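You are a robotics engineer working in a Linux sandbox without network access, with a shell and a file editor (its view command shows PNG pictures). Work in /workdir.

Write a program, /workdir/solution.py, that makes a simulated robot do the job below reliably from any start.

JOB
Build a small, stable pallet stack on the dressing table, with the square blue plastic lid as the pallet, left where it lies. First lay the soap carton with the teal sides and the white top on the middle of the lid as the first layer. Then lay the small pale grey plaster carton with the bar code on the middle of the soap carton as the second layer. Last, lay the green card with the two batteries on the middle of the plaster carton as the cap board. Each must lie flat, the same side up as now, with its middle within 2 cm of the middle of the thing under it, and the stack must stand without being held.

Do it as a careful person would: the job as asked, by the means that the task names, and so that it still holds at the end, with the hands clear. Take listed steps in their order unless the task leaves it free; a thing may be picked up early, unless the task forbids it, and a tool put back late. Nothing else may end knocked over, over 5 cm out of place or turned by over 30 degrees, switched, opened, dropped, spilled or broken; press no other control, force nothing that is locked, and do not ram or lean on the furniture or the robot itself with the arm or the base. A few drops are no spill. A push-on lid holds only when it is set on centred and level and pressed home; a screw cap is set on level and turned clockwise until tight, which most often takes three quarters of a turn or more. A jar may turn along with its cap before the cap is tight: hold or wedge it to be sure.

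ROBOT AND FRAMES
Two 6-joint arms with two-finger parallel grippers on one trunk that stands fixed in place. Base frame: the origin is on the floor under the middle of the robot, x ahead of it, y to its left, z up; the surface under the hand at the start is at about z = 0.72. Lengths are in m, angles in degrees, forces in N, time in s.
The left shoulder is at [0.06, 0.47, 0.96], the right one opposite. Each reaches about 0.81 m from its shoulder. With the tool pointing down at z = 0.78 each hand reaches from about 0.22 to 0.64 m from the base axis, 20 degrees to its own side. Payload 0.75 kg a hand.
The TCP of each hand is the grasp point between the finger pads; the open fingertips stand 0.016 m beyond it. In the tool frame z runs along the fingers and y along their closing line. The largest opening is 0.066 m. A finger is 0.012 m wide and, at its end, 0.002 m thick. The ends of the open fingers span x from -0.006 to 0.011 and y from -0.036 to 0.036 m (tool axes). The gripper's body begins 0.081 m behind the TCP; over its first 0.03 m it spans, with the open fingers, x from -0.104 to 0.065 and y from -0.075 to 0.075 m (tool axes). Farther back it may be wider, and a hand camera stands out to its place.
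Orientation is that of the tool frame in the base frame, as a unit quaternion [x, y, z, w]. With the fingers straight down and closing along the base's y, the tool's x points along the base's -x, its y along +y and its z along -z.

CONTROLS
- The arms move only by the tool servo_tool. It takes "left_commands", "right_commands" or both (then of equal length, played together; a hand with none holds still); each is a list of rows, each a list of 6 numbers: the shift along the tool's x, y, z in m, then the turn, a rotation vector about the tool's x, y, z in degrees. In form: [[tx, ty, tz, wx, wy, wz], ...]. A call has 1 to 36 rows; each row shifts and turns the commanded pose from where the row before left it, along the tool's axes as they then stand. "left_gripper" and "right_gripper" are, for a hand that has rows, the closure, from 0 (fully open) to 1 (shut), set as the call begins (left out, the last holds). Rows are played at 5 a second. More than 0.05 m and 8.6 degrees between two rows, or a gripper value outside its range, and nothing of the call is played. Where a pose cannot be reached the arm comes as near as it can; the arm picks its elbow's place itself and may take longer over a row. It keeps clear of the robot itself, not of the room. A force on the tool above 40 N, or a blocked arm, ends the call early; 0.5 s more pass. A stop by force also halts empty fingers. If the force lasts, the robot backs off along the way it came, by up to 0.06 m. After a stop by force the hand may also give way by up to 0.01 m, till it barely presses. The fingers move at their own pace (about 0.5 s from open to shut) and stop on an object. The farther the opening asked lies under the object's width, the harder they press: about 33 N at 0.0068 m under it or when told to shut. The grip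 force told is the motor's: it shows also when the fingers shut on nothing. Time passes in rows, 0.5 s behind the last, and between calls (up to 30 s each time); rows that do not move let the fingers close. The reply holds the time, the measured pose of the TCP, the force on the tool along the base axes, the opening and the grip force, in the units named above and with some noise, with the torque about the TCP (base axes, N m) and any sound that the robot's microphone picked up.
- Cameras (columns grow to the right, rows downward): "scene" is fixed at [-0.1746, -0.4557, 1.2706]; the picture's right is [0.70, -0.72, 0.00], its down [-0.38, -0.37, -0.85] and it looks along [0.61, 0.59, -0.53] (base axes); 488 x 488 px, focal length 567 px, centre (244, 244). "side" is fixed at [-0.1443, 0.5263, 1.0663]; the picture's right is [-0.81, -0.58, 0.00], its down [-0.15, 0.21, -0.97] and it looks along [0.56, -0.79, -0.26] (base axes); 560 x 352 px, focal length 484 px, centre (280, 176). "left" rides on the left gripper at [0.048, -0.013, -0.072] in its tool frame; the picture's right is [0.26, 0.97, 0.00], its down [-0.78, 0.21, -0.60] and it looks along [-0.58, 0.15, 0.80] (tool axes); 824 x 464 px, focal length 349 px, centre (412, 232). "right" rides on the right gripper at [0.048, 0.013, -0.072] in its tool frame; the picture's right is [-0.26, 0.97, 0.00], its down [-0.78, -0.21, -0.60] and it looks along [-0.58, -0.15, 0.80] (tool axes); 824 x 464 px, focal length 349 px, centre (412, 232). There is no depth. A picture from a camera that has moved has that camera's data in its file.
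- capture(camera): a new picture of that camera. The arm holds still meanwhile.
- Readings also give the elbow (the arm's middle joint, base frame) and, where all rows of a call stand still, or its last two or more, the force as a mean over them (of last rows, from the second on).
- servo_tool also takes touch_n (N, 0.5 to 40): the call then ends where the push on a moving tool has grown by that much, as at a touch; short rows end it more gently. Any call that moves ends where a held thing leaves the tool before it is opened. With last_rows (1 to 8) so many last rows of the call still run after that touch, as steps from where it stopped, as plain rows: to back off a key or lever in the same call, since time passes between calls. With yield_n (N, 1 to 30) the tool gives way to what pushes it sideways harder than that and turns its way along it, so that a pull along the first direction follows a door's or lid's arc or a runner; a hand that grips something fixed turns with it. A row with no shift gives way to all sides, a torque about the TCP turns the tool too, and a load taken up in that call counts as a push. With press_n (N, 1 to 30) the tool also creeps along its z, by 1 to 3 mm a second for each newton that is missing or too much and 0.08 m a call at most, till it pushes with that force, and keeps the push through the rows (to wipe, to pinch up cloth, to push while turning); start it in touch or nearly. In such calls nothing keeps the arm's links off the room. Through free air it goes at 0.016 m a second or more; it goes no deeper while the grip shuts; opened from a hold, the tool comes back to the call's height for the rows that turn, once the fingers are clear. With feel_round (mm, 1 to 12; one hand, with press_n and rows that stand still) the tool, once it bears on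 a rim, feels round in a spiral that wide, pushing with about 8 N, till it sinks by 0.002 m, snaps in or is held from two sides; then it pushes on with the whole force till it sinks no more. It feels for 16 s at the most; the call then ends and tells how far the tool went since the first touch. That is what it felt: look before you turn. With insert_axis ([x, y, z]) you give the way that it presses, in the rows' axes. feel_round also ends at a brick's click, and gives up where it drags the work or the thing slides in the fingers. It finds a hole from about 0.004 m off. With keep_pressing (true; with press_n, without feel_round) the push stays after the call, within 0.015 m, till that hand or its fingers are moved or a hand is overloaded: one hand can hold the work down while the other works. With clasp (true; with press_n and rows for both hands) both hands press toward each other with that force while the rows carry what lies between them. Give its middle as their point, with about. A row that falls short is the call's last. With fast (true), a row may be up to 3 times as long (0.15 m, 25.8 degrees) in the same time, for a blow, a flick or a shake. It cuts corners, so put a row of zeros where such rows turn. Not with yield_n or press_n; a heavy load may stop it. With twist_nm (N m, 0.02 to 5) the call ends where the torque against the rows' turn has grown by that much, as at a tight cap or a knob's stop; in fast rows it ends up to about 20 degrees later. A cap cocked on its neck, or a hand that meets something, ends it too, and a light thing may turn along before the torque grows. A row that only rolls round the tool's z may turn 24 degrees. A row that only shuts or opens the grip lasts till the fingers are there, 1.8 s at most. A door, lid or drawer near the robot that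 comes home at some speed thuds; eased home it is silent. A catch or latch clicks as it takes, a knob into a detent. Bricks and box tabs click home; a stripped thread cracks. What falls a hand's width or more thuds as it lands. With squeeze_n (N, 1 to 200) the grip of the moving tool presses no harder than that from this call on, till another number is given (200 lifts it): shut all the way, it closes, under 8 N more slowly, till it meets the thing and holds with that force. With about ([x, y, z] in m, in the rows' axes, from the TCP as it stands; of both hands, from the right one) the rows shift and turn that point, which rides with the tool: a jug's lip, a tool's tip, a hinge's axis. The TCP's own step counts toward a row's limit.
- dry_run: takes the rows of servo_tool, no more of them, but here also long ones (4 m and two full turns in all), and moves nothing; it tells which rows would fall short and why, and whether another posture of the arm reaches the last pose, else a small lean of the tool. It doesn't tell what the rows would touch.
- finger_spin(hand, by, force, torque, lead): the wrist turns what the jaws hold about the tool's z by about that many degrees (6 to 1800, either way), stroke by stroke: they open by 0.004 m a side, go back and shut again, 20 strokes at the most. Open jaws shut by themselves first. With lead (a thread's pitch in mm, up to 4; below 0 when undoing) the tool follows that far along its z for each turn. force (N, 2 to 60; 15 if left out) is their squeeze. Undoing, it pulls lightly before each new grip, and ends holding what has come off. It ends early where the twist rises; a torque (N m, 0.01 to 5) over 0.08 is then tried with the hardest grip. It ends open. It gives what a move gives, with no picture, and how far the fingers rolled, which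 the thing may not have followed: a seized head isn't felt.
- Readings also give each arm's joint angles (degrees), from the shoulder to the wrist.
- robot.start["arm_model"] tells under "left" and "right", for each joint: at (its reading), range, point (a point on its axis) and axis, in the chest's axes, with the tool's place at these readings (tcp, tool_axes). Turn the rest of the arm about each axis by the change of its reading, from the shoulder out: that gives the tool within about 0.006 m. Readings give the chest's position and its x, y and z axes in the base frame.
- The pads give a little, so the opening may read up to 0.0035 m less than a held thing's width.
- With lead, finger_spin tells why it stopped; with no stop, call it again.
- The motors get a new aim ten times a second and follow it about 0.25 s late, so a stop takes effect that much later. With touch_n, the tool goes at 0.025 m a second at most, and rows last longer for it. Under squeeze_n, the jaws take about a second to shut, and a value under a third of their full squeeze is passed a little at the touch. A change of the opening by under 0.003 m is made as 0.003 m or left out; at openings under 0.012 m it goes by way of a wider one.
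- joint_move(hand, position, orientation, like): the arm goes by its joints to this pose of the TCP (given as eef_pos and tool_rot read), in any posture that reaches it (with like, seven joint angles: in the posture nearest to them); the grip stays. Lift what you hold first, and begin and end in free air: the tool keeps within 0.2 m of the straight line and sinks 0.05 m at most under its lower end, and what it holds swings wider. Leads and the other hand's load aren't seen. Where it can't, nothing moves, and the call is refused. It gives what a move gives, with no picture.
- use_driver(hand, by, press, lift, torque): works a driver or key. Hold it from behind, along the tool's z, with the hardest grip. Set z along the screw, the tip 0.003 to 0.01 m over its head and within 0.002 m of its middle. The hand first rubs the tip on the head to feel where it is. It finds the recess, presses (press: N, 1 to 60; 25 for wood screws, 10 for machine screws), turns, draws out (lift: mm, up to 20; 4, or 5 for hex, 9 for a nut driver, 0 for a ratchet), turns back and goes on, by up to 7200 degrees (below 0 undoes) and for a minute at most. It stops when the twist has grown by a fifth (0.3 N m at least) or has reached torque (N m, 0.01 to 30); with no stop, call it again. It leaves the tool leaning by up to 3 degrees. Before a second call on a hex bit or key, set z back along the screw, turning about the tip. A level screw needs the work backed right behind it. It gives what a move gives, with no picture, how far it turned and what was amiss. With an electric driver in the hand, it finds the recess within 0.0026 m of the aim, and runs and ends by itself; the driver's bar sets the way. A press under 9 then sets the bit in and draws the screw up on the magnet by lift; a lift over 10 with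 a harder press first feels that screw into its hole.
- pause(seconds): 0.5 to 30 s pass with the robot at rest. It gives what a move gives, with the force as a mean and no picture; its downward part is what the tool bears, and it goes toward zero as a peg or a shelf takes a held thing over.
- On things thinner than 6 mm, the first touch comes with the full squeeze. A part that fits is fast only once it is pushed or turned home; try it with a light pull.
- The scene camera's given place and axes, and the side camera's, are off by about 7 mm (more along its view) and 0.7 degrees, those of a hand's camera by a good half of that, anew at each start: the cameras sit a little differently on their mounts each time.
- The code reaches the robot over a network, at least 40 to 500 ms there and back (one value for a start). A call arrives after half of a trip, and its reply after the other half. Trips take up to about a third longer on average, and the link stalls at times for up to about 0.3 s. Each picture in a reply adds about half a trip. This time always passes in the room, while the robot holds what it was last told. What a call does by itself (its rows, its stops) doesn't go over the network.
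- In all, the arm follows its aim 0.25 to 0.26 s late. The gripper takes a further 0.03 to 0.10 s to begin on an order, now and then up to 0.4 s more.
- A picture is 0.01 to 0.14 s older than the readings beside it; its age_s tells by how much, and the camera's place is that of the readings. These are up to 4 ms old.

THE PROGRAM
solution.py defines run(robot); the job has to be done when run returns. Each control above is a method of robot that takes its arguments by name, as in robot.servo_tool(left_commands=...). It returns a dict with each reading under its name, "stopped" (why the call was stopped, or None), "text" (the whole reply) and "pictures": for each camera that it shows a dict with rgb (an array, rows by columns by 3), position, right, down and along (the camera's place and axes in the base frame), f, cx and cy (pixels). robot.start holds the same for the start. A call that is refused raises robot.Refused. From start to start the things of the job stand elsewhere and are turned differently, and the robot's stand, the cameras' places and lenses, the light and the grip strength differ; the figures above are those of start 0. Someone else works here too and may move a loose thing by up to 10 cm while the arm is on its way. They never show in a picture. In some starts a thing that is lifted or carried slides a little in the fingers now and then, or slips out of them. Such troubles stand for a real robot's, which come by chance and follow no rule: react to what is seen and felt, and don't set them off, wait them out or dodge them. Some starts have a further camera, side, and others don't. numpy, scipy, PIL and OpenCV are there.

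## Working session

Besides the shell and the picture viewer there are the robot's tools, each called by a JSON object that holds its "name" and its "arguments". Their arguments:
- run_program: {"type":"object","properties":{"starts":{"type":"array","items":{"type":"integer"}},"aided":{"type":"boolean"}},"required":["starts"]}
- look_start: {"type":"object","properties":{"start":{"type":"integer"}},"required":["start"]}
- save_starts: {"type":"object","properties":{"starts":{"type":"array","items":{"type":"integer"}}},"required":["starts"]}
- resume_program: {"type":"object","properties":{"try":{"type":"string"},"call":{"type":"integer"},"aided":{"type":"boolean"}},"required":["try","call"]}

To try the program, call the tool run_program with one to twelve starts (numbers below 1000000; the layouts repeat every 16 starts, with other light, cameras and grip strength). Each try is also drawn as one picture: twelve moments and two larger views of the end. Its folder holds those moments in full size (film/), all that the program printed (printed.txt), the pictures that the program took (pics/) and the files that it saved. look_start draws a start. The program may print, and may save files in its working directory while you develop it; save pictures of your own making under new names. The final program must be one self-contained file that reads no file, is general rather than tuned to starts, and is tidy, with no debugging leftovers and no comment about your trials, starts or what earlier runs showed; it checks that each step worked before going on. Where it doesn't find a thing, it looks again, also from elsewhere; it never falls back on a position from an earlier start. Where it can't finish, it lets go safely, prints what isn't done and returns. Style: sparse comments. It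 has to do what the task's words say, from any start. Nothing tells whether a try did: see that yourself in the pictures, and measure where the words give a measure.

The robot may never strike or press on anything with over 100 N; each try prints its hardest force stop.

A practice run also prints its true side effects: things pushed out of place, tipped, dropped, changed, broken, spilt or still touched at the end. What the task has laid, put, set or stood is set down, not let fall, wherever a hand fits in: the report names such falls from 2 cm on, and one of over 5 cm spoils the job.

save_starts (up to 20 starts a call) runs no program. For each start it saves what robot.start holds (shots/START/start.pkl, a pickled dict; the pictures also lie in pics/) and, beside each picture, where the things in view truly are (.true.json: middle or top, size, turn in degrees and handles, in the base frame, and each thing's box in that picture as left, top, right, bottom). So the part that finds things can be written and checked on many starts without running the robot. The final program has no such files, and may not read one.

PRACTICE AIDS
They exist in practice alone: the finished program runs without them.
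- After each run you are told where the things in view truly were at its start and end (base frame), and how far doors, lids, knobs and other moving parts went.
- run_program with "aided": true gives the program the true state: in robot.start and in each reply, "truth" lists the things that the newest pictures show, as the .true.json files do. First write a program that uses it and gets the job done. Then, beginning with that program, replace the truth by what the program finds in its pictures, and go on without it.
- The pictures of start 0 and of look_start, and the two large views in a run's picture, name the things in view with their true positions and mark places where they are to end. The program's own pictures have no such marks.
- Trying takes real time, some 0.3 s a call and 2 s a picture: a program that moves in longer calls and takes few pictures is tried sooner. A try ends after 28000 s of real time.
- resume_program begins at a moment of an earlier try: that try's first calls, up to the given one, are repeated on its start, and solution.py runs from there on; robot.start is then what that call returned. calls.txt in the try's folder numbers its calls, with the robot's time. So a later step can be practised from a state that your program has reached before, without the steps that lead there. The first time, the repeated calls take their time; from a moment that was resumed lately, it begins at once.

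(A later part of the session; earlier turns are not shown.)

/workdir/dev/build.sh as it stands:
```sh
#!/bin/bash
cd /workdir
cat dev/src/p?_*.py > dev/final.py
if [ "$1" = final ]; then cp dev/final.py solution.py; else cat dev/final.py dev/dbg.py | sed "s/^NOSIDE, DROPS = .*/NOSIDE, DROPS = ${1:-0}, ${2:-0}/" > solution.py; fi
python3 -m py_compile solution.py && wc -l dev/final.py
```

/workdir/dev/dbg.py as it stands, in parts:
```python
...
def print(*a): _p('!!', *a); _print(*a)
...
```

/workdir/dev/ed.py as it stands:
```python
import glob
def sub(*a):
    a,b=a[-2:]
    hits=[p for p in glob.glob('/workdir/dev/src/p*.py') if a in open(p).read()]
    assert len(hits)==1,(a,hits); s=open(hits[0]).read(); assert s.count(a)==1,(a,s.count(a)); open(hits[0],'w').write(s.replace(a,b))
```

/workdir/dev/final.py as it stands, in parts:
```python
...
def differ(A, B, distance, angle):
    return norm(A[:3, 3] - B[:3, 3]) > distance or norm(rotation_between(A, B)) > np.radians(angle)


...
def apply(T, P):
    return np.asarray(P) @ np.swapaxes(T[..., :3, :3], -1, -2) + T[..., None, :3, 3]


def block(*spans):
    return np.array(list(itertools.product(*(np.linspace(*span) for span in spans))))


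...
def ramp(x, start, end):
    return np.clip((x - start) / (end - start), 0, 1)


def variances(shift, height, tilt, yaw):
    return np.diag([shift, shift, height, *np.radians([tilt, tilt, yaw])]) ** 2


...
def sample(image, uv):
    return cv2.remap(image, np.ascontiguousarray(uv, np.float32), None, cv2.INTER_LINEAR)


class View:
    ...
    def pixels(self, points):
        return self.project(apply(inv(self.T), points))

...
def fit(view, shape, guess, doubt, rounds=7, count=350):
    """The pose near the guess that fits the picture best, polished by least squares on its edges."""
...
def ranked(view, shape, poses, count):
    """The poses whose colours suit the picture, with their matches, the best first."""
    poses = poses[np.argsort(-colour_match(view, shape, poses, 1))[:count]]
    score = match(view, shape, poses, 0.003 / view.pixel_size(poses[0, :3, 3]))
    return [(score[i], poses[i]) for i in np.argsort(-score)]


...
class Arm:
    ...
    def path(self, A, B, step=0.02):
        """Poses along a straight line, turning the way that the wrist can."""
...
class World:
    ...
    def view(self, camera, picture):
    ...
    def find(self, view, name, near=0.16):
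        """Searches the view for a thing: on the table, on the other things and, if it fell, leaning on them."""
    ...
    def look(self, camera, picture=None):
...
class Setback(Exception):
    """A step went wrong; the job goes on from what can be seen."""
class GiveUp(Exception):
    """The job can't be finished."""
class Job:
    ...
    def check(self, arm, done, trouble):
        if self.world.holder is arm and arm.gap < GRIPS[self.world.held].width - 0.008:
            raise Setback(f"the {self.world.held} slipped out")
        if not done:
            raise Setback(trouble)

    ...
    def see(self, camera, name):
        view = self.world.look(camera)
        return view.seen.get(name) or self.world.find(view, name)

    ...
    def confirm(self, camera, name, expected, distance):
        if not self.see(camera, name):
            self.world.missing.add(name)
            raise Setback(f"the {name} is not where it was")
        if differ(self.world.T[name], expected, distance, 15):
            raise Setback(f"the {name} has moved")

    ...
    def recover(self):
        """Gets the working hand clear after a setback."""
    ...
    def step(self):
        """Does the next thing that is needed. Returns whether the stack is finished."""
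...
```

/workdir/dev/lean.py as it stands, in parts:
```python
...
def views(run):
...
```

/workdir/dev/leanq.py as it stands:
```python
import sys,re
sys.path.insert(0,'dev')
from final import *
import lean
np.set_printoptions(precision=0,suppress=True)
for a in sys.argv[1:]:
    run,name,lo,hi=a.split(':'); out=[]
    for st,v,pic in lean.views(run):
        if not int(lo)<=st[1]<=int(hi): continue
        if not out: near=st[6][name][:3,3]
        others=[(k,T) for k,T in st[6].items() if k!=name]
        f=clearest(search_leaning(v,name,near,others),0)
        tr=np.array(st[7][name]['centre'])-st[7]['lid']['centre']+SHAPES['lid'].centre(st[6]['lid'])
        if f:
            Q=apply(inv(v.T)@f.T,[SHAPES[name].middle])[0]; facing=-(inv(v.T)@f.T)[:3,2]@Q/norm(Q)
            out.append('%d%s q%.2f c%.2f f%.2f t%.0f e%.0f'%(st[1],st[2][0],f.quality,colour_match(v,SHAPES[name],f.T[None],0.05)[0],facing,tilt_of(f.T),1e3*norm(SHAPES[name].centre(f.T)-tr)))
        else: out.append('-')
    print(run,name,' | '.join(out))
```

```bash
cd /workdir; cat > dev/bar.py <<'EOF'
import sys,glob
sys.path.insert(0,'dev')
from final import *
import lean
def inked(view,T):
    uv=view.pixels(apply(T,block((-0.026,0.026,105),(-0.02,0.02,41),(0.018,0.018,1)))).reshape(105,41,2)
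    light,seen=sample(view.colours[...,0],uv),sample(view.valid,uv)>0.99
    paper=cv2.blur(cv2.dilate(light,np.ones((21,21))),(11,11))
    ink=1-light/paper
    band=cv2.blur(ink*seen,(11,71))[52]/np.maximum(cv2.blur(np.float32(seen),(11,71))[52],0.3)
    return band.max(),seen.mean(),light
res=[];tiles=[]
for run in sys.argv[1:]:
    txt=open(f'runs/{run}/notes.txt').read(); flipat={'013_start124':44,'013_start131':106}.get(run,1e9)
    for st,v,pic in lean.views(run):
        if st[2] in('left','right') and st[5].get('plaster') and st[3].startswith(('pick','put_3','put_28')):
            k,s,l=inked(v,st[6]['plaster'])
            if s>0.9: res.append((st[1]>flipat,k,run[-3:],st[1],st[3],l))
for fl in(False,True):
    r=sorted([x for x in res if x[0]==fl],key=lambda x:x[1]); print(fl,len(r),np.percentile([x[1] for x in r],[0,1,5,50,95,100]).round(2))
    print([(round(float(x[1]),2),)+x[2:5] for x in r[:5]])
    tiles.append(np.hstack([x[5] for x in (r[:14] if not fl else (r[::-1]*9)[:14])]))
cv2.imwrite('dev/o.png',cv2.resize(np.vstack(tiles),None,fx=2,fy=1))
EOF
python3 dev/bar.py $(ls runs | grep -E '^(010|013)')
```

```text
False 204 [0.1 0.2 0.2 0.3 0.5 0.5]
[(0.15, '126', 12, 'put_3'), (0.18, '126', 7, 'pick11.clos5'), (0.18, '109', 30, 'pick8'), (0.19, '125', 4, 'pick8'), (0.19, '125', 31, 'pick8')]
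True 13 [0.1 0.1 0.1 0.2 0.3 0.4]
[(0.1, '131', 111, 'pick8'), (0.1, '131', 138, 'put_28'), (0.12, '124', 48, 'pick8'), (0.15, '124', 61, 'pick8'), (0.2, '124', 86, 'put_28')]/workdir/dev/bar.py:9: RuntimeWarning: invalid value encountered in divide
  ink=1-light/paper
[ WARN:0@15.206] global loadsave.cpp:1063 imwrite_ Unsupported depth image for selected encoder is fallbacked to CV_8U.
```

View /workdir/dev/o.png

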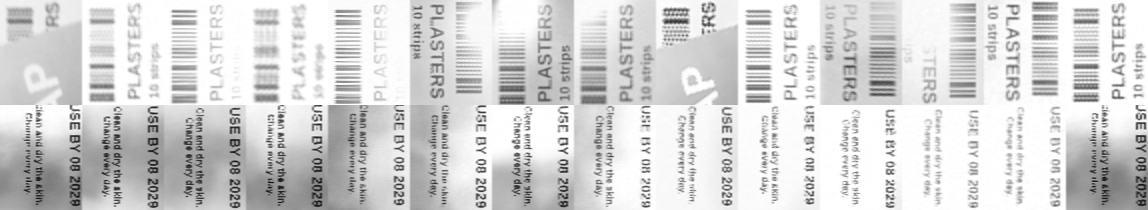

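```bash
cd /workdir; python3 - <<'EOF'
s=open('dev/bar.py').read()
a=s.index("def inked"); b=s.index("res=[]")
s=s[:a]+'''def inked(view,T):
    uv=view.pixels(apply(T,block((-0.026,0.026,105),(-0.02,0.02,41),(0.018,0.018,1)))).reshape(105,41,2)
    light,seen=sample(view.colours[...,0],uv),sample(view.valid,uv)>0.99
    ripple=(cv2.blur(light,(3,2))-cv2.blur(light,(3,13)))*seen
    ripple/=norm(ripple,axis=0)+1e-6
    return (ripple[:,7:]*ripple[:,:-7]).sum(0).max(),seen.mean(),light
'''+s[b:]
s=s.replace("if s>0.9","if s>0.6").replace("np.percentile([x[1] for x in r],[0,1,5,50,95,100]).round(2))","(100*np.percentile([x[1] for x in r],[0,1,5,50,95,100])).round())")
open('dev/bar.py','w').write(s)
EOF
python3 dev/bar.py $(ls runs | grep -E '^(010|013)') 2>&1 | grep -v WARN
```

```text
False 234 [ 44.  75.  93. 100. 100. 100.]
[(0.44, '128', 153, 'pick8'), (0.45, '110', 59, 'put_3'), (0.7, '129', 49, 'pick8'), (0.84, '102', 32, 'pick11.clos5'), (0.85, '111', 42, 'put_3')]
True 13 [24. 25. 26. 55. 77. 90.]
[(0.24, '124', 86, 'put_28'), (0.27, '124', 48, 'pick8'), (0.29, '124', 61, 'pick8'), (0.45, '131', 118, 'pick12.clos5'), (0.49, '131', 138, 'put_28')]
```

```bash
cd /workdir; python3 - <<'EOF'
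import sys; sys.path.insert(0,'dev')
from ed import sub
sub('''    poses = poses[(gap.min(1) > -0.005) & ((gap < 0.005) & (underside[..., 2] > poses[:, 2, 3:])).any(1)]
    guesses = ranked(view, shape, poses[:30000], 2000)[:6] if len(poses) else []
    return [fit(view, shape, T, variances(0.006, 0.005, 8, 8)) for _, T in guesses]
''','''    propped = (gap.min(1) > -0.005) & ((gap < 0.005) & (underside[..., 2] > poses[:, 2, 3:])).any(1)
    poses = poses[propped & view.faces(poses)][:30000]
    guesses = ranked(view, shape, poses, 2000)[:6] if len(poses) else []
    fits = [fit(view, shape, T, variances(0.006, 0.005, 8, 8)) for _, T in guesses]
    return [found for found in fits if view.faces(found.T)]


def shows_bar_code(view, T):
    """Whether stripes run across some band of the plaster carton's upper face."""
    uv = view.pixels(apply(T, block((-0.026, 0.026, 105), (-0.02, 0.02, 41), (0.018, 0.018, 1)))).reshape(105, 41, 2)
    light = sample(view.colours[..., 0], uv)
    ripple = (cv2.blur(light, (3, 2)) - cv2.blur(light, (3, 13))) * (sample(view.valid, uv) > 0.99)
    ripple /= norm(ripple, axis=0) + 1e-6
    return (ripple[:, 7:] * ripple[:, :-7]).sum(0).max() > 0.8
''')
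sub('''    def from_above(self, image, height):
''','''    def faces(self, T):
        """Whether the camera has the upper face of a thing at T in sight."""
        sight = self.T[:3, 3] - T[..., :3, 3]
        return (sight * T[..., :3, 2]).sum(-1) > 0.25 * norm(sight, axis=-1)

    def from_above(self, image, height):
''')
sub('''        reached = np.isfinite(cost)
''','''        cost += 25 * ramp(-tools[..., 2, 2], 0.68, 0.5)
        reached = np.isfinite(cost)
''')
sub('''    def see(self, camera, name):
        view = self.world.look(camera)
        return view.seen.get(name) or self.world.find(view, name)
''','''    def see(self, camera, name):
        """A new view, if the thing is found in it."""
        view = self.world.look(camera)
        return view if view.seen.get(name) or self.world.find(view, name) else None
''')
sub('''        if not self.see(camera, name):
            self.world.missing.add(name)
            raise Setback(f"the {name} is not where it was")
        if differ(self.world.T[name], expected, distance, 15):
            raise Setback(f"the {name} has moved")
''','''        view = self.see(camera, name)
        if not view:
            self.world.missing.add(name)
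            raise Setback(f"the {name} is not where it was")
        if differ(self.world.T[name], expected, distance, 15):
            raise Setback(f"the {name} has moved")
        return view
''')
sub('''        self.confirm(arm.name, name, world.T[name], 0.025)
''','''        view = self.confirm(arm.name, name, world.T[name], 0.025)
        if name == "plaster" and name in world.fallen:
            self.check(arm, shows_bar_code(view, world.T[name]), "the plaster seems to lie upside down")
''')
sub('''        for _ in range(45):
            try:
                if self.step():
                    return
            except Setback as setback:
                print(f"Setback: {setback}.")
                self.recover()
''','''        troubles = Counter()
        for _ in range(60):
            try:
                if self.step():
                    return
            except Setback as setback:
                print(f"Setback: {setback}.")
                self.recover()
                troubles[str(setback)] += 1
                if troubles[str(setback)] > 6:
                    raise GiveUp(str(setback)) from None
''')
sub('from collections import namedtuple','from collections import Counter, namedtuple')
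EOF
dev/build.sh 1 2; python3 dev/leanq.py 013_start128:card:98:172 013_start132:card:77:101 013_start133:card:147:178 013_start130:card:115:150 013_start127:card:93:95 011_start121:plaster:110:140 011_start118:plaster:108:126 | sed 's/ c[0-9.]* f[0-9.]*//g'
```

```text
1332 dev/final.py
013_start128 card - | 99s q0.29 t49 e98 | 105r q0.24 t18 e52 | 108r q0.29 t19 e52 | - | - | - | - | - | - | - | - | - | - | - | - | - | - | -
013_start132 card 77r q0.17 t45 e118 | 86l q0.12 t38 e203 | - | 98r q0.22 t56 e147 | 101r q0.25 t51 e172
013_start133 card - | - | - | - | - | 168r q0.28 t48 e132 | 171r q0.27 t38 e130 | - | 178r q0.38 t40 e79
013_start130 card 117r q0.52 t71 e22 | - | - | 139r q1.12 t40 e8 | 142r q1.18 t41 e8 | 148r q1.18 t41 e2 | 150r q1.16 t41 e2
013_start127 card 93r q0.26 t34 e25
011_start121 plaster 110r q0.57 t46 e10 | - | - | - | 122r q0.24 t44 e111 | - | 129r q0.43 t18 e135 | - | 138r q0.73 t50 e2
011_start118 plaster 108r q0.43 t8 e34 | 109s q0.80 t42 e4 | 112r q0.41 t49 e10 | 114r q0.23 t12 e86 | 115s q0.82 t43 e4 | 118s q0.77 t43 e4 | 122r q0.87 t39 e4 | 124r q0.89 t39 e4 | 125s q0.84 t43 e4
```

```bash
cd /workdir; dev/build.sh 1 0
```

```text
1332 dev/final.py
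```

{"name": "run_program", "arguments": {"starts": [134,135,136,137,138,139,140,141,142,143,144,145], "aided": true}}

```text
start 134: the program ran to its end; ended at 273 s after 140 calls; force stops 0; side effects: none; picture: runs/014_start134/film.png
truly, at the start (base frame, m): soap box middle [0.425, 0.165, 0.737], turned -90.0 degrees; food box lid middle [0.396, -0.133, 0.724], turned -125.0 degrees; plaster box middle [0.505, 0.06, 0.729], turned 69.0 degrees; battery pack middle [0.374, -0.272, 0.728], turned 0.0 degrees; toner cap middle [0.588, -0.166, 0.844], turned -40.0 degrees; powder brush middle [0.573, 0.083, 0.732], turned -32.0 degrees; coral lip tint cap middle [0.6, -0.087, 0.804], turned -78.0 degrees; toner bottle middle [0.588, -0.166, 0.79], turned -40.0 degrees; top chest drawer middle [0.462, 0.139, 0.588], slid to 0.0 (shut 0.0, open 0.328); hair brush middle [0.635, 0.08, 0.732], turned -86.0 degrees; sun cream tube middle [0.612, -0.131, 0.779], turned 105.0 degrees; hair dryer middle [0.708, 0.343, 0.754], turned 90.0 degrees; coral lip tint middle [0.6, -0.087, 0.758], turned -78.0 degrees; eye cream jar lid middle [0.606, -0.213, 0.762], turned -90.0 degrees; violet perfume cap middle [0.64, -0.163, 0.788], turned -40.0 degrees; serum cap middle [0.657, -0.093, 0.81], turned -160.0 degrees
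truly, at the end (base frame, m): soap box middle [0.395, -0.132, 0.746], turned -171.0 degrees; food box lid middle [0.397, -0.132, 0.724], turned -125.0 degrees; plaster box middle [0.395, -0.129, 0.773], turned 9.0 degrees; battery pack middle [0.391, -0.134, 0.79], turned 9.0 degrees; lip tint cap middle [0.333, -0.629, 0.803], turned -65.0 degrees; cotton pad box middle [0.492, -0.599, 0.775], turned -90.0 degrees; toner cap middle [0.588, -0.166, 0.844], turned -40.0 degrees; cloudy pouch middle [0.6, -0.425, 0.726]; toner bottle middle [0.588, -0.166, 0.79], turned -40.0 degrees; eye cream jar lid middle [0.606, -0.213, 0.762], turned -90.0 degrees; powder compact lid middle [0.614, -0.287, 0.739], turned to -0.0 degrees (shut 0.0, open 110.0); powder compact middle [0.614, -0.287, 0.729], turned -90.0 degrees; eye cream jar middle [0.606, -0.213, 0.745], turned -90.0 degrees; emery board middle [0.632, -0.339, 0.725], turned 0.0 degrees; baby oil cap middle [0.674, -0.217, 0.837], turned -82.0 degrees; plastic basket middle [0.36, -0.717, 0.774], turned -103.0 degrees
truly, parts that move: top chest drawer slides from 0 (shut) to 328 (open) mm: 0 at the start, 0 to 0 on the way, 0 at the end; powder compact lid turns from 0 (shut) to 110 (open) degrees: -0 at the start, -0 to -0 on the way, -0 at the end; hair dryer switch slides from 0 (shut) to 14 (open) mm: -0 at the start, -0 to -0 on the way, -0 at the end; middle chest drawer slides from 0 (shut) to 328 (open) mm: 0 at the start, 0 to 0 on the way, 0 at the end
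Done: the soap, the plaster and the card are stacked on the lid.
calls 140 real 464s

start 135: the program ran to its end; ended at 311 s after 140 calls; force stops 0; side effects: none; picture: runs/014_start135/film.png
truly, at the start (base frame, m): soap box middle [0.398, 0.148, 0.737], turned -90.0 degrees; food box lid middle [0.389, -0.137, 0.724], turned -19.0 degrees; plaster box middle [0.43, 0.014, 0.729], turned -46.0 degrees; battery pack middle [0.458, -0.263, 0.728], turned 0.0 degrees; powder brush middle [0.573, 0.083, 0.732], turned -32.0 degrees; toner cap middle [0.588, -0.166, 0.844], turned -40.0 degrees; hair dryer middle [0.708, 0.343, 0.754], turned 90.0 degrees; hair brush middle [0.635, 0.08, 0.732], turned -86.0 degrees; coral lip tint cap middle [0.6, -0.087, 0.804], turned -78.0 degrees; toner bottle middle [0.588, -0.166, 0.79], turned -40.0 degrees; top chest drawer middle [0.462, 0.139, 0.588], slid to 0.0 (shut 0.0, open 0.328); hair dryer switch middle [0.726, 0.29, 0.769], slid to -0.0 (shut 0.0, open 0.014); sun cream tube middle [0.612, -0.131, 0.779], turned 105.0 degrees; coral lip tint middle [0.6, -0.087, 0.758], turned -78.0 degrees; eye cream jar lid middle [0.606, -0.213, 0.762], turned -90.0 degrees; violet perfume cap middle [0.64, -0.163, 0.788], turned -40.0 degrees
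truly, at the end (base frame, m): soap box middle [0.393, -0.134, 0.746], turned -65.0 degrees; food box lid middle [0.39, -0.136, 0.724], turned -19.0 degrees; plaster box middle [0.393, -0.135, 0.773], turned -66.0 degrees; battery pack middle [0.397, -0.14, 0.79], turned 113.0 degrees; lip tint cap middle [0.333, -0.629, 0.803], turned -65.0 degrees; lip tint middle [0.333, -0.629, 0.757], turned -65.0 degrees; television power button middle [0.531, -0.53, 0.759], slid to -0.0 (shut 0.0, open 0.002); cotton pad box middle [0.493, -0.599, 0.775], turned -90.0 degrees; toner cap middle [0.588, -0.166, 0.844], turned -40.0 degrees; cloudy pouch middle [0.6, -0.425, 0.726]; powder compact lid middle [0.614, -0.287, 0.739], turned to -0.0 degrees (shut 0.0, open 110.0); toner bottle middle [0.588, -0.166, 0.79], turned -40.0 degrees; eye cream jar lid middle [0.606, -0.213, 0.762], turned -90.0 degrees; powder compact middle [0.614, -0.287, 0.729], turned -90.0 degrees; eye cream jar middle [0.606, -0.213, 0.745], turned -90.0 degrees; emery board middle [0.632, -0.339, 0.725], turned 0.0 degrees
truly, parts that move: top chest drawer slides from 0 (shut) to 328 (open) mm: 0 at the start, 0 to 0 on the way, 0 at the end; hair dryer switch slides from 0 (shut) to 14 (open) mm: -0 at the start, -0 to -0 on the way, -0 at the end; television power button slides from 0 (shut) to 2 (open) mm: -0 at the start, -0 to -0 on the way, -0 at the end; powder compact lid turns from 0 (shut) to 110 (open) degrees: -0 at the start, -0 to -0 on the way, -0 at the end
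Done: the soap, the plaster and the card are stacked on the lid.
calls 140 real 513s

start 136: the program ran to its end; ended at 315 s after 153 calls; force stops 0; side effects: none; picture: runs/014_start136/film.png
truly, at the start (base frame, m): soap box middle [0.407, 0.146, 0.737], turned -90.0 degrees; food box lid middle [0.458, -0.132, 0.724], turned -121.0 degrees; plaster box middle [0.47, 0.028, 0.729], turned 121.0 degrees; battery pack middle [0.388, -0.335, 0.728], turned 0.0 degrees; toner cap middle [0.588, -0.166, 0.844], turned -40.0 degrees; powder brush middle [0.573, 0.083, 0.732], turned -32.0 degrees; toner bottle middle [0.588, -0.166, 0.79], turned -40.0 degrees; baby oil cap middle [0.674, -0.217, 0.837], turned -82.0 degrees; eye cream jar lid middle [0.606, -0.213, 0.762], turned -90.0 degrees; coral lip tint cap middle [0.6, -0.087, 0.804], turned -78.0 degrees; violet perfume cap middle [0.64, -0.163, 0.788], turned -40.0 degrees; sun cream tube middle [0.612, -0.131, 0.779], turned 105.0 degrees; eye cream jar middle [0.606, -0.213, 0.745], turned -90.0 degrees; powder compact lid middle [0.614, -0.287, 0.739], turned to -0.0 degrees (shut 0.0, open 110.0); powder compact middle [0.614, -0.287, 0.729], turned -90.0 degrees; hair brush middle [0.635, 0.08, 0.732], turned -86.0 degrees
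truly, at the end (base frame, m): soap box middle [0.458, -0.129, 0.746], turned 178.0 degrees; food box lid middle [0.46, -0.13, 0.724], turned -121.0 degrees; plaster box middle [0.46, -0.129, 0.773], turned -1.0 degrees; battery pack middle [0.454, -0.125, 0.79], turned -2.0 degrees; television power button middle [0.531, -0.53, 0.759], slid to -0.0 (shut 0.0, open 0.002); cotton pad box middle [0.492, -0.599, 0.775], turned -90.0 degrees; toner cap middle [0.588, -0.166, 0.844], turned -40.0 degrees; cloudy pouch middle [0.6, -0.425, 0.726]; powder compact lid middle [0.614, -0.287, 0.739], turned to -0.0 degrees (shut 0.0, open 110.0); eye cream jar lid middle [0.606, -0.213, 0.762], turned -90.0 degrees; toner bottle middle [0.588, -0.166, 0.79], turned -40.0 degrees; powder compact middle [0.614, -0.287, 0.729], turned -90.0 degrees; face wash tube middle [0.312, -0.72, 0.782], turned 140.0 degrees; emery board middle [0.632, -0.339, 0.725], turned 0.0 degrees; eye cream jar middle [0.606, -0.213, 0.745], turned -90.0 degrees; plastic basket middle [0.36, -0.717, 0.774], turned -103.0 degrees
truly, parts that move: powder compact lid turns from 0 (shut) to 110 (open) degrees: -0 at the start, -0 to -0 on the way, -0 at the end; television power button slides from 0 (shut) to 2 (open) mm: -0 at the start, -0 to -0 on the way, -0 at the end; hair dryer switch slides from 0 (shut) to 14 (open) mm: -0 at the start, -0 to -0 on the way, -0 at the end
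Setback: the soap has moved.
Setback: the soap has moved.
Done: the soap, the plaster and the card are stacked on the lid.
calls 153 real 529s

start 137: the program ran to its end; ended at 323 s after 158 calls; force stops 0; side effects: none; picture: runs/014_start137/film.png
truly, at the start (base frame, m): soap box middle [0.385, 0.179, 0.737], turned -90.0 degrees; food box lid middle [0.414, -0.099, 0.724], turned 30.0 degrees; plaster box middle [0.488, 0.068, 0.729], turned 140.0 degrees; battery pack middle [0.408, -0.252, 0.728], turned 0.0 degrees; toner cap middle [0.638, -0.116, 0.844], turned -40.0 degrees; toner bottle middle [0.638, -0.116, 0.79], turned -40.0 degrees; coral lip tint cap middle [0.65, -0.037, 0.804], turned -78.0 degrees; eye cream jar lid middle [0.656, -0.163, 0.762], turned -90.0 degrees; sun cream tube middle [0.662, -0.081, 0.779], turned 105.0 degrees; eye cream jar middle [0.656, -0.163, 0.745], turned -90.0 degrees; powder brush middle [0.623, 0.133, 0.732], turned -32.0 degrees; violet perfume cap middle [0.69, -0.113, 0.788], turned -40.0 degrees; coral lip tint middle [0.65, -0.037, 0.758], turned -78.0 degrees; sun cream tube cap middle [0.662, -0.081, 0.733], turned 105.0 degrees; powder compact lid middle [0.664, -0.237, 0.739], turned to -0.0 degrees (shut 0.0, open 110.0); baby oil cap middle [0.724, -0.167, 0.837], turned -82.0 degrees
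truly, at the end (base frame, m): soap box middle [0.419, -0.095, 0.746], turned -105.0 degrees; food box lid middle [0.415, -0.098, 0.724], turned 29.0 degrees; plaster box middle [0.423, -0.092, 0.773], turned 75.0 degrees; battery pack middle [0.424, -0.099, 0.79], turned 75.0 degrees; lip tint cap middle [0.383, -0.579, 0.803], turned -65.0 degrees; cotton pad box middle [0.543, -0.549, 0.775], turned -90.0 degrees; face wash tube middle [0.362, -0.67, 0.782], turned 140.0 degrees; television power button middle [0.581, -0.48, 0.759], slid to -0.0 (shut 0.0, open 0.002); plastic basket middle [0.41, -0.667, 0.774], turned -103.0 degrees; day cream tube middle [0.356, -0.703, 0.78], turned 161.0 degrees; face mask box middle [0.431, -0.679, 0.74], turned -103.0 degrees; body scrub tube middle [0.388, -0.73, 0.782], turned -171.0 degrees; face mist bottle button middle [0.43, -0.749, 0.848], slid to -0.0 (shut 0.0, open 0.005); face mist bottle cap middle [0.43, -0.749, 0.843], turned 30.0 degrees; cloudy pouch middle [0.65, -0.375, 0.726]; toner cap middle [0.638, -0.116, 0.844], turned -40.0 degrees
truly, parts that move: powder compact lid turns from 0 (shut) to 110 (open) degrees: -0 at the start, -0 to -0 on the way, -0 at the end; television power button slides from 0 (shut) to 2 (open) mm: -0 at the start, -0 to -0 on the way, -0 at the end; top chest drawer slides from 0 (shut) to 328 (open) mm: 0 at the start, 0 to 0 on the way, 0 at the end; face mist bottle button slides from 0 (shut) to 5 (open) mm: -0 at the start, -0 to -0 on the way, -0 at the end
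Setback: the soap is not where it was.
Done: the soap, the plaster and the card are stacked on the lid.
calls 158 real 523s

start 138: the program ran to its end; ended at 179 s after 90 calls; force stops 0; side effects: none; picture: runs/014_start138/film.png
truly, at the start (base frame, m): soap box middle [0.393, 0.167, 0.737], turned -90.0 degrees; food box lid middle [0.378, -0.05, 0.724], turned 115.0 degrees; plaster box middle [0.547, 0.131, 0.729], turned -20.0 degrees; battery pack middle [0.494, -0.205, 0.728], turned 0.0 degrees; toner cap middle [0.638, -0.166, 0.844], turned -40.0 degrees; hair dryer middle [0.758, 0.343, 0.754], turned 90.0 degrees; powder brush middle [0.623, 0.083, 0.732], turned -32.0 degrees; coral lip tint cap middle [0.65, -0.087, 0.804], turned -78.0 degrees; toner bottle middle [0.638, -0.166, 0.79], turned -40.0 degrees; top chest drawer middle [0.512, 0.139, 0.588], slid to 0.0 (shut 0.0, open 0.328); hair dryer switch middle [0.776, 0.29, 0.769], slid to -0.0 (shut 0.0, open 0.014); sun cream tube middle [0.662, -0.131, 0.779], turned 105.0 degrees; coral lip tint middle [0.65, -0.087, 0.758], turned -78.0 degrees; eye cream jar lid middle [0.656, -0.213, 0.762], turned -90.0 degrees; hair brush middle [0.685, 0.08, 0.732], turned -86.0 degrees; violet perfume cap middle [0.69, -0.163, 0.788], turned -40.0 degrees
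truly, at the end (base frame, m): soap box middle [0.379, -0.058, 0.746], turned -95.0 degrees; food box lid middle [0.379, -0.053, 0.724], turned 115.0 degrees; plaster box middle [0.379, -0.06, 0.773], turned -80.0 degrees; battery pack middle [0.382, -0.067, 0.79], turned 99.0 degrees; lip tint middle [0.383, -0.629, 0.757], turned -65.0 degrees; television power button middle [0.581, -0.53, 0.759], slid to -0.0 (shut 0.0, open 0.002); hair oil bottle middle [0.36, -0.679, 0.758], turned -50.0 degrees; cotton pad box middle [0.542, -0.599, 0.775], turned -90.0 degrees; toner cap middle [0.638, -0.166, 0.844], turned -40.0 degrees; face wash tube middle [0.362, -0.72, 0.782], turned 140.0 degrees; plastic basket middle [0.41, -0.717, 0.774], turned -103.0 degrees; cloudy pouch middle [0.65, -0.425, 0.726]; toner bottle middle [0.638, -0.166, 0.79], turned -40.0 degrees; eye cream jar lid middle [0.656, -0.213, 0.762], turned -90.0 degrees; powder compact lid middle [0.664, -0.287, 0.739], turned to -0.0 degrees (shut 0.0, open 110.0); eye cream jar middle [0.656, -0.213, 0.745], turned -90.0 degrees
truly, parts that move: top chest drawer slides from 0 (shut) to 328 (open) mm: 0 at the start, 0 to 0 on the way, 0 at the end; hair dryer switch slides from 0 (shut) to 14 (open) mm: -0 at the start, -0 to -0 on the way, -0 at the end; television power button slides from 0 (shut) to 2 (open) mm: -0 at the start, -0 to -0 on the way, -0 at the end; powder compact lid turns from 0 (shut) to 110 (open) degrees: -0 at the start, -0 to -0 on the way, -0 at the end
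Done: the soap, the plaster and the card are stacked on the lid.
calls 90 real 308s

start 139: the program ran to its end; ended at 217 s after 96 calls; force stops 0; side effects: none; picture: runs/014_start139/film.png
truly, at the start (base frame, m): soap box middle [0.392, 0.078, 0.737], turned -90.0 degrees; food box lid middle [0.367, -0.076, 0.724], turned 110.0 degrees; plaster box middle [0.472, 0.07, 0.729], turned -171.0 degrees; battery pack middle [0.423, -0.347, 0.728], turned 0.0 degrees; toner cap middle [0.588, -0.166, 0.844], turned -40.0 degrees; powder brush middle [0.573, 0.083, 0.732], turned -32.0 degrees; toner bottle middle [0.588, -0.166, 0.79], turned -40.0 degrees; eye cream jar lid middle [0.606, -0.213, 0.762], turned -90.0 degrees; coral lip tint cap middle [0.6, -0.087, 0.804], turned -78.0 degrees; baby oil cap middle [0.674, -0.217, 0.837], turned -82.0 degrees; sun cream tube middle [0.612, -0.131, 0.779], turned 105.0 degrees; eye cream jar middle [0.606, -0.213, 0.745], turned -90.0 degrees; violet perfume cap middle [0.64, -0.163, 0.788], turned -40.0 degrees; powder compact lid middle [0.614, -0.287, 0.739], turned to -0.0 degrees (shut 0.0, open 110.0); powder compact middle [0.614, -0.287, 0.729], turned -90.0 degrees; hair brush middle [0.635, 0.08, 0.732], turned -86.0 degrees
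truly, at the end (base frame, m): soap box middle [0.37, -0.08, 0.746], turned 155.0 degrees; food box lid middle [0.369, -0.075, 0.724], turned 110.0 degrees; plaster box middle [0.376, -0.081, 0.773], turned 140.0 degrees; battery pack middle [0.372, -0.074, 0.79], turned -40.0 degrees; lip tint cap middle [0.333, -0.629, 0.803], turned -65.0 degrees; lip tint middle [0.333, -0.629, 0.757], turned -65.0 degrees; television power button middle [0.531, -0.53, 0.759], slid to -0.0 (shut 0.0, open 0.002); cotton pad box middle [0.493, -0.599, 0.775], turned -90.0 degrees; toner cap middle [0.588, -0.166, 0.844], turned -40.0 degrees; cloudy pouch middle [0.6, -0.425, 0.726]; toner bottle middle [0.588, -0.166, 0.79], turned -40.0 degrees; eye cream jar lid middle [0.606, -0.213, 0.762], turned -90.0 degrees; powder compact lid middle [0.614, -0.287, 0.739], turned to -0.0 degrees (shut 0.0, open 110.0); powder compact middle [0.614, -0.287, 0.729], turned -90.0 degrees; eye cream jar middle [0.606, -0.213, 0.745], turned -90.0 degrees; emery board middle [0.632, -0.339, 0.725], turned 0.0 degrees
truly, parts that move: powder compact lid turns from 0 (shut) to 110 (open) degrees: -0 at the start, -0 to -0 on the way, -0 at the end; top chest drawer slides from 0 (shut) to 328 (open) mm: 0 at the start, 0 to 0 on the way, 0 at the end; hair dryer switch slides from 0 (shut) to 14 (open) mm: -0 at the start, -0 to -0 on the way, -0 at the end; television power button slides from 0 (shut) to 2 (open) mm: -0 at the start, -0 to -0 on the way, -0 at the end
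Done: the soap, the plaster and the card are stacked on the lid.
calls 96 real 357s

start 140: the program ran to its end; ended at 165 s after 87 calls; force stops 0; side effects: none; picture: runs/014_start140/film.png
truly, at the start (base frame, m): soap box middle [0.39, 0.165, 0.737], turned -90.0 degrees; food box lid middle [0.351, 0.005, 0.724], turned -54.0 degrees; plaster box middle [0.479, 0.165, 0.729], turned -108.0 degrees; battery pack middle [0.438, -0.208, 0.728], turned 0.0 degrees; toner cap middle [0.588, -0.116, 0.844], turned -40.0 degrees; toner bottle middle [0.588, -0.116, 0.79], turned -40.0 degrees; coral lip tint cap middle [0.6, -0.037, 0.804], turned -78.0 degrees; eye cream jar lid middle [0.606, -0.163, 0.762], turned -90.0 degrees; sun cream tube middle [0.612, -0.081, 0.779], turned 105.0 degrees; violet perfume cap middle [0.64, -0.113, 0.788], turned -40.0 degrees; eye cream jar middle [0.606, -0.163, 0.745], turned -90.0 degrees; coral lip tint middle [0.6, -0.037, 0.758], turned -78.0 degrees; hair dryer middle [0.708, 0.393, 0.754], turned 90.0 degrees; baby oil cap middle [0.674, -0.167, 0.837], turned -82.0 degrees; sun cream tube cap middle [0.612, -0.081, 0.733], turned 105.0 degrees; serum cap middle [0.657, -0.043, 0.81], turned -160.0 degrees
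truly, at the end (base frame, m): soap box middle [0.349, 0.01, 0.746], turned -99.0 degrees; food box lid middle [0.352, 0.004, 0.724], turned -54.0 degrees; plaster box middle [0.349, 0.014, 0.773], turned -98.0 degrees; battery pack middle [0.346, 0.007, 0.79], turned 82.0 degrees; lip tint cap middle [0.333, -0.579, 0.803], turned -65.0 degrees; cotton pad box middle [0.492, -0.549, 0.775], turned -90.0 degrees; face wash tube middle [0.312, -0.67, 0.782], turned 140.0 degrees; plastic basket middle [0.36, -0.667, 0.774], turned -103.0 degrees; cloudy pouch middle [0.6, -0.375, 0.726]; toner cap middle [0.588, -0.116, 0.844], turned -40.0 degrees; face mask box middle [0.381, -0.679, 0.74], turned -103.0 degrees; powder compact lid middle [0.614, -0.237, 0.739], turned to -0.0 degrees (shut 0.0, open 110.0); body scrub tube middle [0.338, -0.73, 0.782], turned -171.0 degrees; powder compact middle [0.614, -0.237, 0.729], turned -90.0 degrees; emery board middle [0.632, -0.289, 0.725], turned 0.0 degrees; eye cream jar lid middle [0.606, -0.163, 0.762], turned -90.0 degrees
truly, parts that move: hair dryer switch slides from 0 (shut) to 14 (open) mm: -0 at the start, -0 to -0 on the way, -0 at the end; powder compact lid turns from 0 (shut) to 110 (open) degrees: -0 at the start, -0 to -0 on the way, -0 at the end; top chest drawer slides from 0 (shut) to 328 (open) mm: 0 at the start, 0 to 0 on the way, 0 at the end
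Done: the soap, the plaster and the card are stacked on the lid.
calls 87 real 277s

start 141: the program ran to its end; ended at 231 s after 120 calls; force stops 0; side effects: none; picture: runs/014_start141/film.png
truly, at the start (base frame, m): soap box middle [0.321, 0.136, 0.737], turned -90.0 degrees; food box lid middle [0.369, -0.177, 0.724], turned 146.0 degrees; plaster box middle [0.444, -0.047, 0.729], turned -107.0 degrees; battery pack middle [0.33, -0.405, 0.728], turned 0.0 degrees; toner cap middle [0.538, -0.216, 0.844], turned -40.0 degrees; eye cream jar lid middle [0.556, -0.263, 0.762], turned -90.0 degrees; baby oil cap middle [0.624, -0.267, 0.837], turned -82.0 degrees; toner bottle middle [0.538, -0.216, 0.79], turned -40.0 degrees; powder compact lid middle [0.563, -0.337, 0.739], turned to -0.0 degrees (shut 0.0, open 110.0); powder compact middle [0.564, -0.337, 0.729], turned -90.0 degrees; eye cream jar middle [0.556, -0.263, 0.745], turned -90.0 degrees; violet perfume cap middle [0.59, -0.213, 0.788], turned -40.0 degrees; emery board middle [0.582, -0.389, 0.725], turned 0.0 degrees; baby oil bottle middle [0.624, -0.267, 0.785], turned -82.0 degrees; sun cream tube middle [0.562, -0.181, 0.779], turned 105.0 degrees; cloudy pouch middle [0.55, -0.475, 0.726]
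truly, at the end (base frame, m): soap box middle [0.377, -0.173, 0.746], turned -80.0 degrees; food box lid middle [0.37, -0.176, 0.724], turned 146.0 degrees; plaster box middle [0.379, -0.173, 0.773], turned -80.0 degrees; battery pack middle [0.381, -0.181, 0.79], turned 99.0 degrees; toner cap middle [0.538, -0.216, 0.844], turned -40.0 degrees; toner bottle middle [0.538, -0.216, 0.79], turned -40.0 degrees; eye cream jar lid middle [0.556, -0.263, 0.762], turned -90.0 degrees; powder compact lid middle [0.563, -0.337, 0.739], turned to -0.0 degrees (shut 0.0, open 110.0); television power button middle [0.481, -0.58, 0.759], slid to -0.0 (shut 0.0, open 0.002); eye cream jar middle [0.556, -0.263, 0.745], turned -90.0 degrees; powder compact middle [0.564, -0.337, 0.729], turned -90.0 degrees; lip tint cap middle [0.283, -0.679, 0.803], turned -65.0 degrees; baby oil cap middle [0.624, -0.267, 0.837], turned -82.0 degrees; cloudy pouch middle [0.55, -0.475, 0.726]; violet perfume cap middle [0.59, -0.213, 0.788], turned -40.0 degrees; sun cream tube middle [0.562, -0.181, 0.779], turned 105.0 degrees
truly, parts that move: powder compact lid turns from 0 (shut) to 110 (open) degrees: -0 at the start, -0 to -0 on the way, -0 at the end; television power button slides from 0 (shut) to 2 (open) mm: -0 at the start, -0 to -0 on the way, -0 at the end; hair dryer switch slides from 0 (shut) to 14 (open) mm: -0 at the start, -0 to -0 on the way, -0 at the end
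Setback: the plaster is not where it was.
Done: the soap, the plaster and the card are stacked on the lid.
calls 120 real 417s

start 142: the program ran to its end; ended at 220 s after 87 calls; force stops 0; side effects: none; picture: runs/014_start142/film.png
truly, at the start (base frame, m): soap box middle [0.427, 0.21, 0.737], turned -90.0 degrees; food box lid middle [0.41, -0.027, 0.724], turned -75.0 degrees; plaster box middle [0.438, 0.094, 0.729], turned -107.0 degrees; battery pack middle [0.375, -0.377, 0.728], turned 0.0 degrees; powder brush middle [0.573, 0.083, 0.732], turned -32.0 degrees; toner cap middle [0.588, -0.166, 0.844], turned -40.0 degrees; coral lip tint cap middle [0.6, -0.087, 0.804], turned -78.0 degrees; toner bottle middle [0.588, -0.166, 0.79], turned -40.0 degrees; hair brush middle [0.635, 0.08, 0.732], turned -86.0 degrees; hair dryer middle [0.708, 0.343, 0.754], turned 90.0 degrees; sun cream tube middle [0.612, -0.131, 0.779], turned 105.0 degrees; top chest drawer middle [0.462, 0.139, 0.588], slid to 0.0 (shut 0.0, open 0.328); coral lip tint middle [0.6, -0.087, 0.758], turned -78.0 degrees; serum cap middle [0.657, -0.093, 0.81], turned -160.0 degrees; violet perfume cap middle [0.64, -0.163, 0.788], turned -40.0 degrees; eye cream jar lid middle [0.606, -0.213, 0.762], turned -90.0 degrees
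truly, at the end (base frame, m): soap box middle [0.409, -0.028, 0.746], turned -30.0 degrees; food box lid middle [0.411, -0.028, 0.724], turned -75.0 degrees; plaster box middle [0.408, -0.026, 0.773], turned -45.0 degrees; battery pack middle [0.411, -0.027, 0.79], turned 133.0 degrees; lip tint cap middle [0.333, -0.629, 0.803], turned -65.0 degrees; television power button middle [0.531, -0.53, 0.759], slid to -0.0 (shut 0.0, open 0.002); cotton pad box middle [0.493, -0.599, 0.775], turned -90.0 degrees; toner cap middle [0.588, -0.166, 0.844], turned -40.0 degrees; cloudy pouch middle [0.6, -0.425, 0.726]; toner bottle middle [0.588, -0.166, 0.79], turned -40.0 degrees; eye cream jar lid middle [0.606, -0.213, 0.762], turned -90.0 degrees; powder compact lid middle [0.614, -0.287, 0.739], turned to -0.0 degrees (shut 0.0, open 110.0); powder compact middle [0.614, -0.287, 0.729], turned -90.0 degrees; face wash tube middle [0.312, -0.72, 0.782], turned 140.0 degrees; eye cream jar middle [0.606, -0.213, 0.745], turned -90.0 degrees; emery board middle [0.632, -0.339, 0.725], turned 0.0 degrees
truly, parts that move: top chest drawer slides from 0 (shut) to 328 (open) mm: 0 at the start, 0 to 0 on the way, 0 at the end; powder compact lid turns from 0 (shut) to 110 (open) degrees: -0 at the start, -0 to -0 on the way, -0 at the end; hair dryer switch slides from 0 (shut) to 14 (open) mm: -0 at the start, -0 to -0 on the way, -0 at the end; channel down button slides from 0 (shut) to 2 (open) mm: -0 at the start, -0 to -0 on the way, -0 at the end; middle chest drawer slides from 0 (shut) to 328 (open) mm: 0 at the start, 0 to 0 on the way, 0 at the end; television power button slides from 0 (shut) to 2 (open) mm: -0 at the start, -0 to -0 on the way, -0 at the end
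Done: the soap, the plaster and the card are stacked on the lid.
calls 87 real 384s

start 143: the program ran to its end; ended at 161 s after 37 calls; force stops 0; side effects: none; picture: runs/014_start143/film.png
truly, at the start (base frame, m): soap box middle [0.322, 0.045, 0.737], turned -90.0 degrees; food box lid middle [0.343, -0.088, 0.724], turned 113.0 degrees; plaster box middle [0.44, 0.108, 0.729], turned -70.0 degrees; battery pack middle [0.383, -0.39, 0.728], turned 0.0 degrees; toner cap middle [0.588, -0.166, 0.844], turned -40.0 degrees; toner bottle middle [0.588, -0.166, 0.79], turned -40.0 degrees; eye cream jar lid middle [0.606, -0.213, 0.762], turned -90.0 degrees; baby oil cap middle [0.674, -0.217, 0.837], turned -82.0 degrees; powder compact lid middle [0.614, -0.287, 0.739], turned to -0.0 degrees (shut 0.0, open 110.0); eye cream jar middle [0.606, -0.213, 0.745], turned -90.0 degrees; powder compact middle [0.614, -0.287, 0.729], turned -90.0 degrees; violet perfume cap middle [0.64, -0.163, 0.788], turned -40.0 degrees; sun cream tube middle [0.612, -0.131, 0.779], turned 105.0 degrees; coral lip tint cap middle [0.6, -0.087, 0.804], turned -78.0 degrees; baby oil bottle middle [0.674, -0.217, 0.785], turned -82.0 degrees; emery board middle [0.632, -0.339, 0.725], turned 0.0 degrees
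truly, at the end (base frame, m): soap box middle [0.322, 0.045, 0.737], turned -90.0 degrees; food box lid middle [0.343, -0.088, 0.724], turned 113.0 degrees; plaster box middle [0.44, 0.108, 0.729], turned -70.0 degrees; battery pack middle [0.383, -0.39, 0.728], turned 0.0 degrees; cotton pad box middle [0.492, -0.599, 0.775], turned -90.0 degrees; toner cap middle [0.588, -0.166, 0.844], turned -40.0 degrees; cloudy pouch middle [0.6, -0.425, 0.726]; toner bottle middle [0.588, -0.166, 0.79], turned -40.0 degrees; eye cream jar lid middle [0.606, -0.213, 0.762], turned -90.0 degrees; powder compact lid middle [0.614, -0.287, 0.739], turned to -0.0 degrees (shut 0.0, open 110.0); powder compact middle [0.614, -0.287, 0.729], turned -90.0 degrees; face wash tube middle [0.312, -0.72, 0.782], turned 140.0 degrees; eye cream jar middle [0.606, -0.213, 0.745], turned -90.0 degrees; emery board middle [0.632, -0.339, 0.725], turned 0.0 degrees; plastic basket middle [0.36, -0.717, 0.774], turned -103.0 degrees; baby oil cap middle [0.674, -0.217, 0.837], turned -82.0 degrees
truly, parts that move: powder compact lid turns from 0 (shut) to 110 (open) degrees: -0 at the start, -0 to -0 on the way, -0 at the end; television power button slides from 0 (shut) to 2 (open) mm: -0 at the start, -0 to -0 on the way, -0 at the end; top chest drawer slides from 0 (shut) to 328 (open) mm: 0 at the start, 0 to 0 on the way, 0 at the end; hair dryer switch slides from 0 (shut) to 14 (open) mm: -0 at the start, -0 to -0 on the way, -0 at the end; channel up button slides from 0 (shut) to 2 (open) mm: -0 at the start, -0 to -0 on the way, -0 at the end; channel down button slides from 0 (shut) to 2 (open) mm: -0 at the start, -0 to -0 on the way, -0 at the end
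Not done, because the plaster could not be found. Not known to be in place: soap, plaster, card.
calls 37 real 204s

start 144: the program ran to its end; ended at 255 s after 127 calls; force stops 0; side effects: none; picture: runs/014_start144/film.png
truly, at the start (base frame, m): soap box middle [0.361, 0.122, 0.737], turned -90.0 degrees; food box lid middle [0.444, -0.152, 0.724], turned -86.0 degrees; plaster box middle [0.5, -0.03, 0.729], turned 104.0 degrees; battery pack middle [0.321, -0.213, 0.728], turned 0.0 degrees; toner cap middle [0.588, -0.166, 0.844], turned -40.0 degrees; toner bottle middle [0.588, -0.166, 0.79], turned -40.0 degrees; eye cream jar lid middle [0.606, -0.213, 0.762], turned -90.0 degrees; eye cream jar middle [0.606, -0.213, 0.745], turned -90.0 degrees; powder compact lid middle [0.614, -0.287, 0.739], turned to -0.0 degrees (shut 0.0, open 110.0); coral lip tint cap middle [0.6, -0.087, 0.804], turned -78.0 degrees; sun cream tube middle [0.612, -0.131, 0.779], turned 105.0 degrees; baby oil cap middle [0.674, -0.217, 0.837], turned -82.0 degrees; violet perfume cap middle [0.64, -0.163, 0.788], turned -40.0 degrees; powder compact middle [0.614, -0.287, 0.729], turned -90.0 degrees; violet perfume middle [0.64, -0.163, 0.759], turned -40.0 degrees; coral lip tint middle [0.6, -0.087, 0.758], turned -78.0 degrees
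truly, at the end (base frame, m): soap box middle [0.444, -0.154, 0.746], turned -131.0 degrees; food box lid middle [0.445, -0.151, 0.724], turned -86.0 degrees; plaster box middle [0.439, -0.156, 0.773], turned 50.0 degrees; battery pack middle [0.432, -0.16, 0.79], turned 49.0 degrees; cotton pad box middle [0.492, -0.599, 0.775], turned -90.0 degrees; toner cap middle [0.588, -0.166, 0.844], turned -40.0 degrees; cloudy pouch middle [0.6, -0.425, 0.726]; powder compact lid middle [0.614, -0.287, 0.739], turned to -0.0 degrees (shut 0.0, open 110.0); toner bottle middle [0.588, -0.166, 0.79], turned -40.0 degrees; eye cream jar lid middle [0.606, -0.213, 0.762], turned -90.0 degrees; powder compact middle [0.614, -0.287, 0.729], turned -90.0 degrees; eye cream jar middle [0.606, -0.213, 0.745], turned -90.0 degrees; emery board middle [0.632, -0.339, 0.725], turned 0.0 degrees; plastic basket middle [0.36, -0.717, 0.774], turned -103.0 degrees; baby oil cap middle [0.674, -0.217, 0.837], turned -82.0 degrees; hair dryer middle [0.708, 0.343, 0.754], turned 90.0 degrees
truly, parts that move: powder compact lid turns from 0 (shut) to 110 (open) degrees: -0 at the start, -0 to -0 on the way, -0 at the end; television power button slides from 0 (shut) to 2 (open) mm: -0 at the start, -0 to -0 on the way, -0 at the end; top chest drawer slides from 0 (shut) to 328 (open) mm: 0 at the start, 0 to 0 on the way, 0 at the end; hair dryer switch slides from 0 (shut) to 14 (open) mm: -0 at the start, -0 to -0 on the way, -0 at the end; middle chest drawer slides from 0 (shut) to 328 (open) mm: 0 at the start, 0 to 0 on the way, 0 at the end
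Done: the soap, the plaster and the card are stacked on the lid.
calls 127 real 435s

start 145: the program ran to its end; ended at 208 s after 97 calls; force stops 0; side effects: none; picture: runs/014_start145/film.png
truly, at the start (base frame, m): soap box middle [0.409, 0.123, 0.737], turned -90.0 degrees; food box lid middle [0.387, -0.037, 0.724], turned -104.0 degrees; plaster box middle [0.537, 0.081, 0.729], turned 25.0 degrees; battery pack middle [0.411, -0.294, 0.728], turned 0.0 degrees; toner cap middle [0.638, -0.166, 0.844], turned -40.0 degrees; toner bottle middle [0.638, -0.166, 0.79], turned -40.0 degrees; powder brush middle [0.623, 0.083, 0.732], turned -32.0 degrees; coral lip tint cap middle [0.65, -0.087, 0.804], turned -78.0 degrees; sun cream tube middle [0.662, -0.131, 0.779], turned 105.0 degrees; eye cream jar lid middle [0.656, -0.213, 0.762], turned -90.0 degrees; coral lip tint middle [0.65, -0.087, 0.758], turned -78.0 degrees; violet perfume cap middle [0.69, -0.163, 0.788], turned -40.0 degrees; eye cream jar middle [0.656, -0.213, 0.745], turned -90.0 degrees; sun cream tube cap middle [0.662, -0.131, 0.733], turned 105.0 degrees; baby oil cap middle [0.724, -0.217, 0.837], turned -82.0 degrees; serum cap middle [0.707, -0.093, 0.81], turned -160.0 degrees
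truly, at the end (base frame, m): soap box middle [0.39, -0.036, 0.746], turned -58.0 degrees; food box lid middle [0.388, -0.038, 0.724], turned -104.0 degrees; plaster box middle [0.389, -0.036, 0.773], turned -59.0 degrees; battery pack middle [0.389, -0.042, 0.79], turned 121.0 degrees; lip tint middle [0.383, -0.629, 0.757], turned -65.0 degrees; television power button middle [0.581, -0.53, 0.759], slid to -0.0 (shut 0.0, open 0.002); cotton pad box middle [0.542, -0.599, 0.775], turned -90.0 degrees; face wash tube middle [0.362, -0.72, 0.782], turned 140.0 degrees; toner cap middle [0.638, -0.166, 0.844], turned -40.0 degrees; plastic basket middle [0.41, -0.717, 0.774], turned -103.0 degrees; cloudy pouch middle [0.65, -0.425, 0.726]; toner bottle middle [0.638, -0.166, 0.79], turned -40.0 degrees; eye cream jar lid middle [0.656, -0.213, 0.762], turned -90.0 degrees; powder compact lid middle [0.664, -0.287, 0.739], turned to -0.0 degrees (shut 0.0, open 110.0)
truly, parts that move: hair dryer switch slides from 0 (shut) to 14 (open) mm: -0 at the start, -0 to -0 on the way, -0 at the end; television power button slides from 0 (shut) to 2 (open) mm: -0 at the start, -0 to -0 on the way, -0 at the end; powder compact lid turns from 0 (shut) to 110 (open) degrees: -0 at the start, -0 to -0 on the way, -0 at the end
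Setback: the soap is not where it was.
Done: the soap, the plaster and the card are stacked on the lid.
calls 97 real 371s
```

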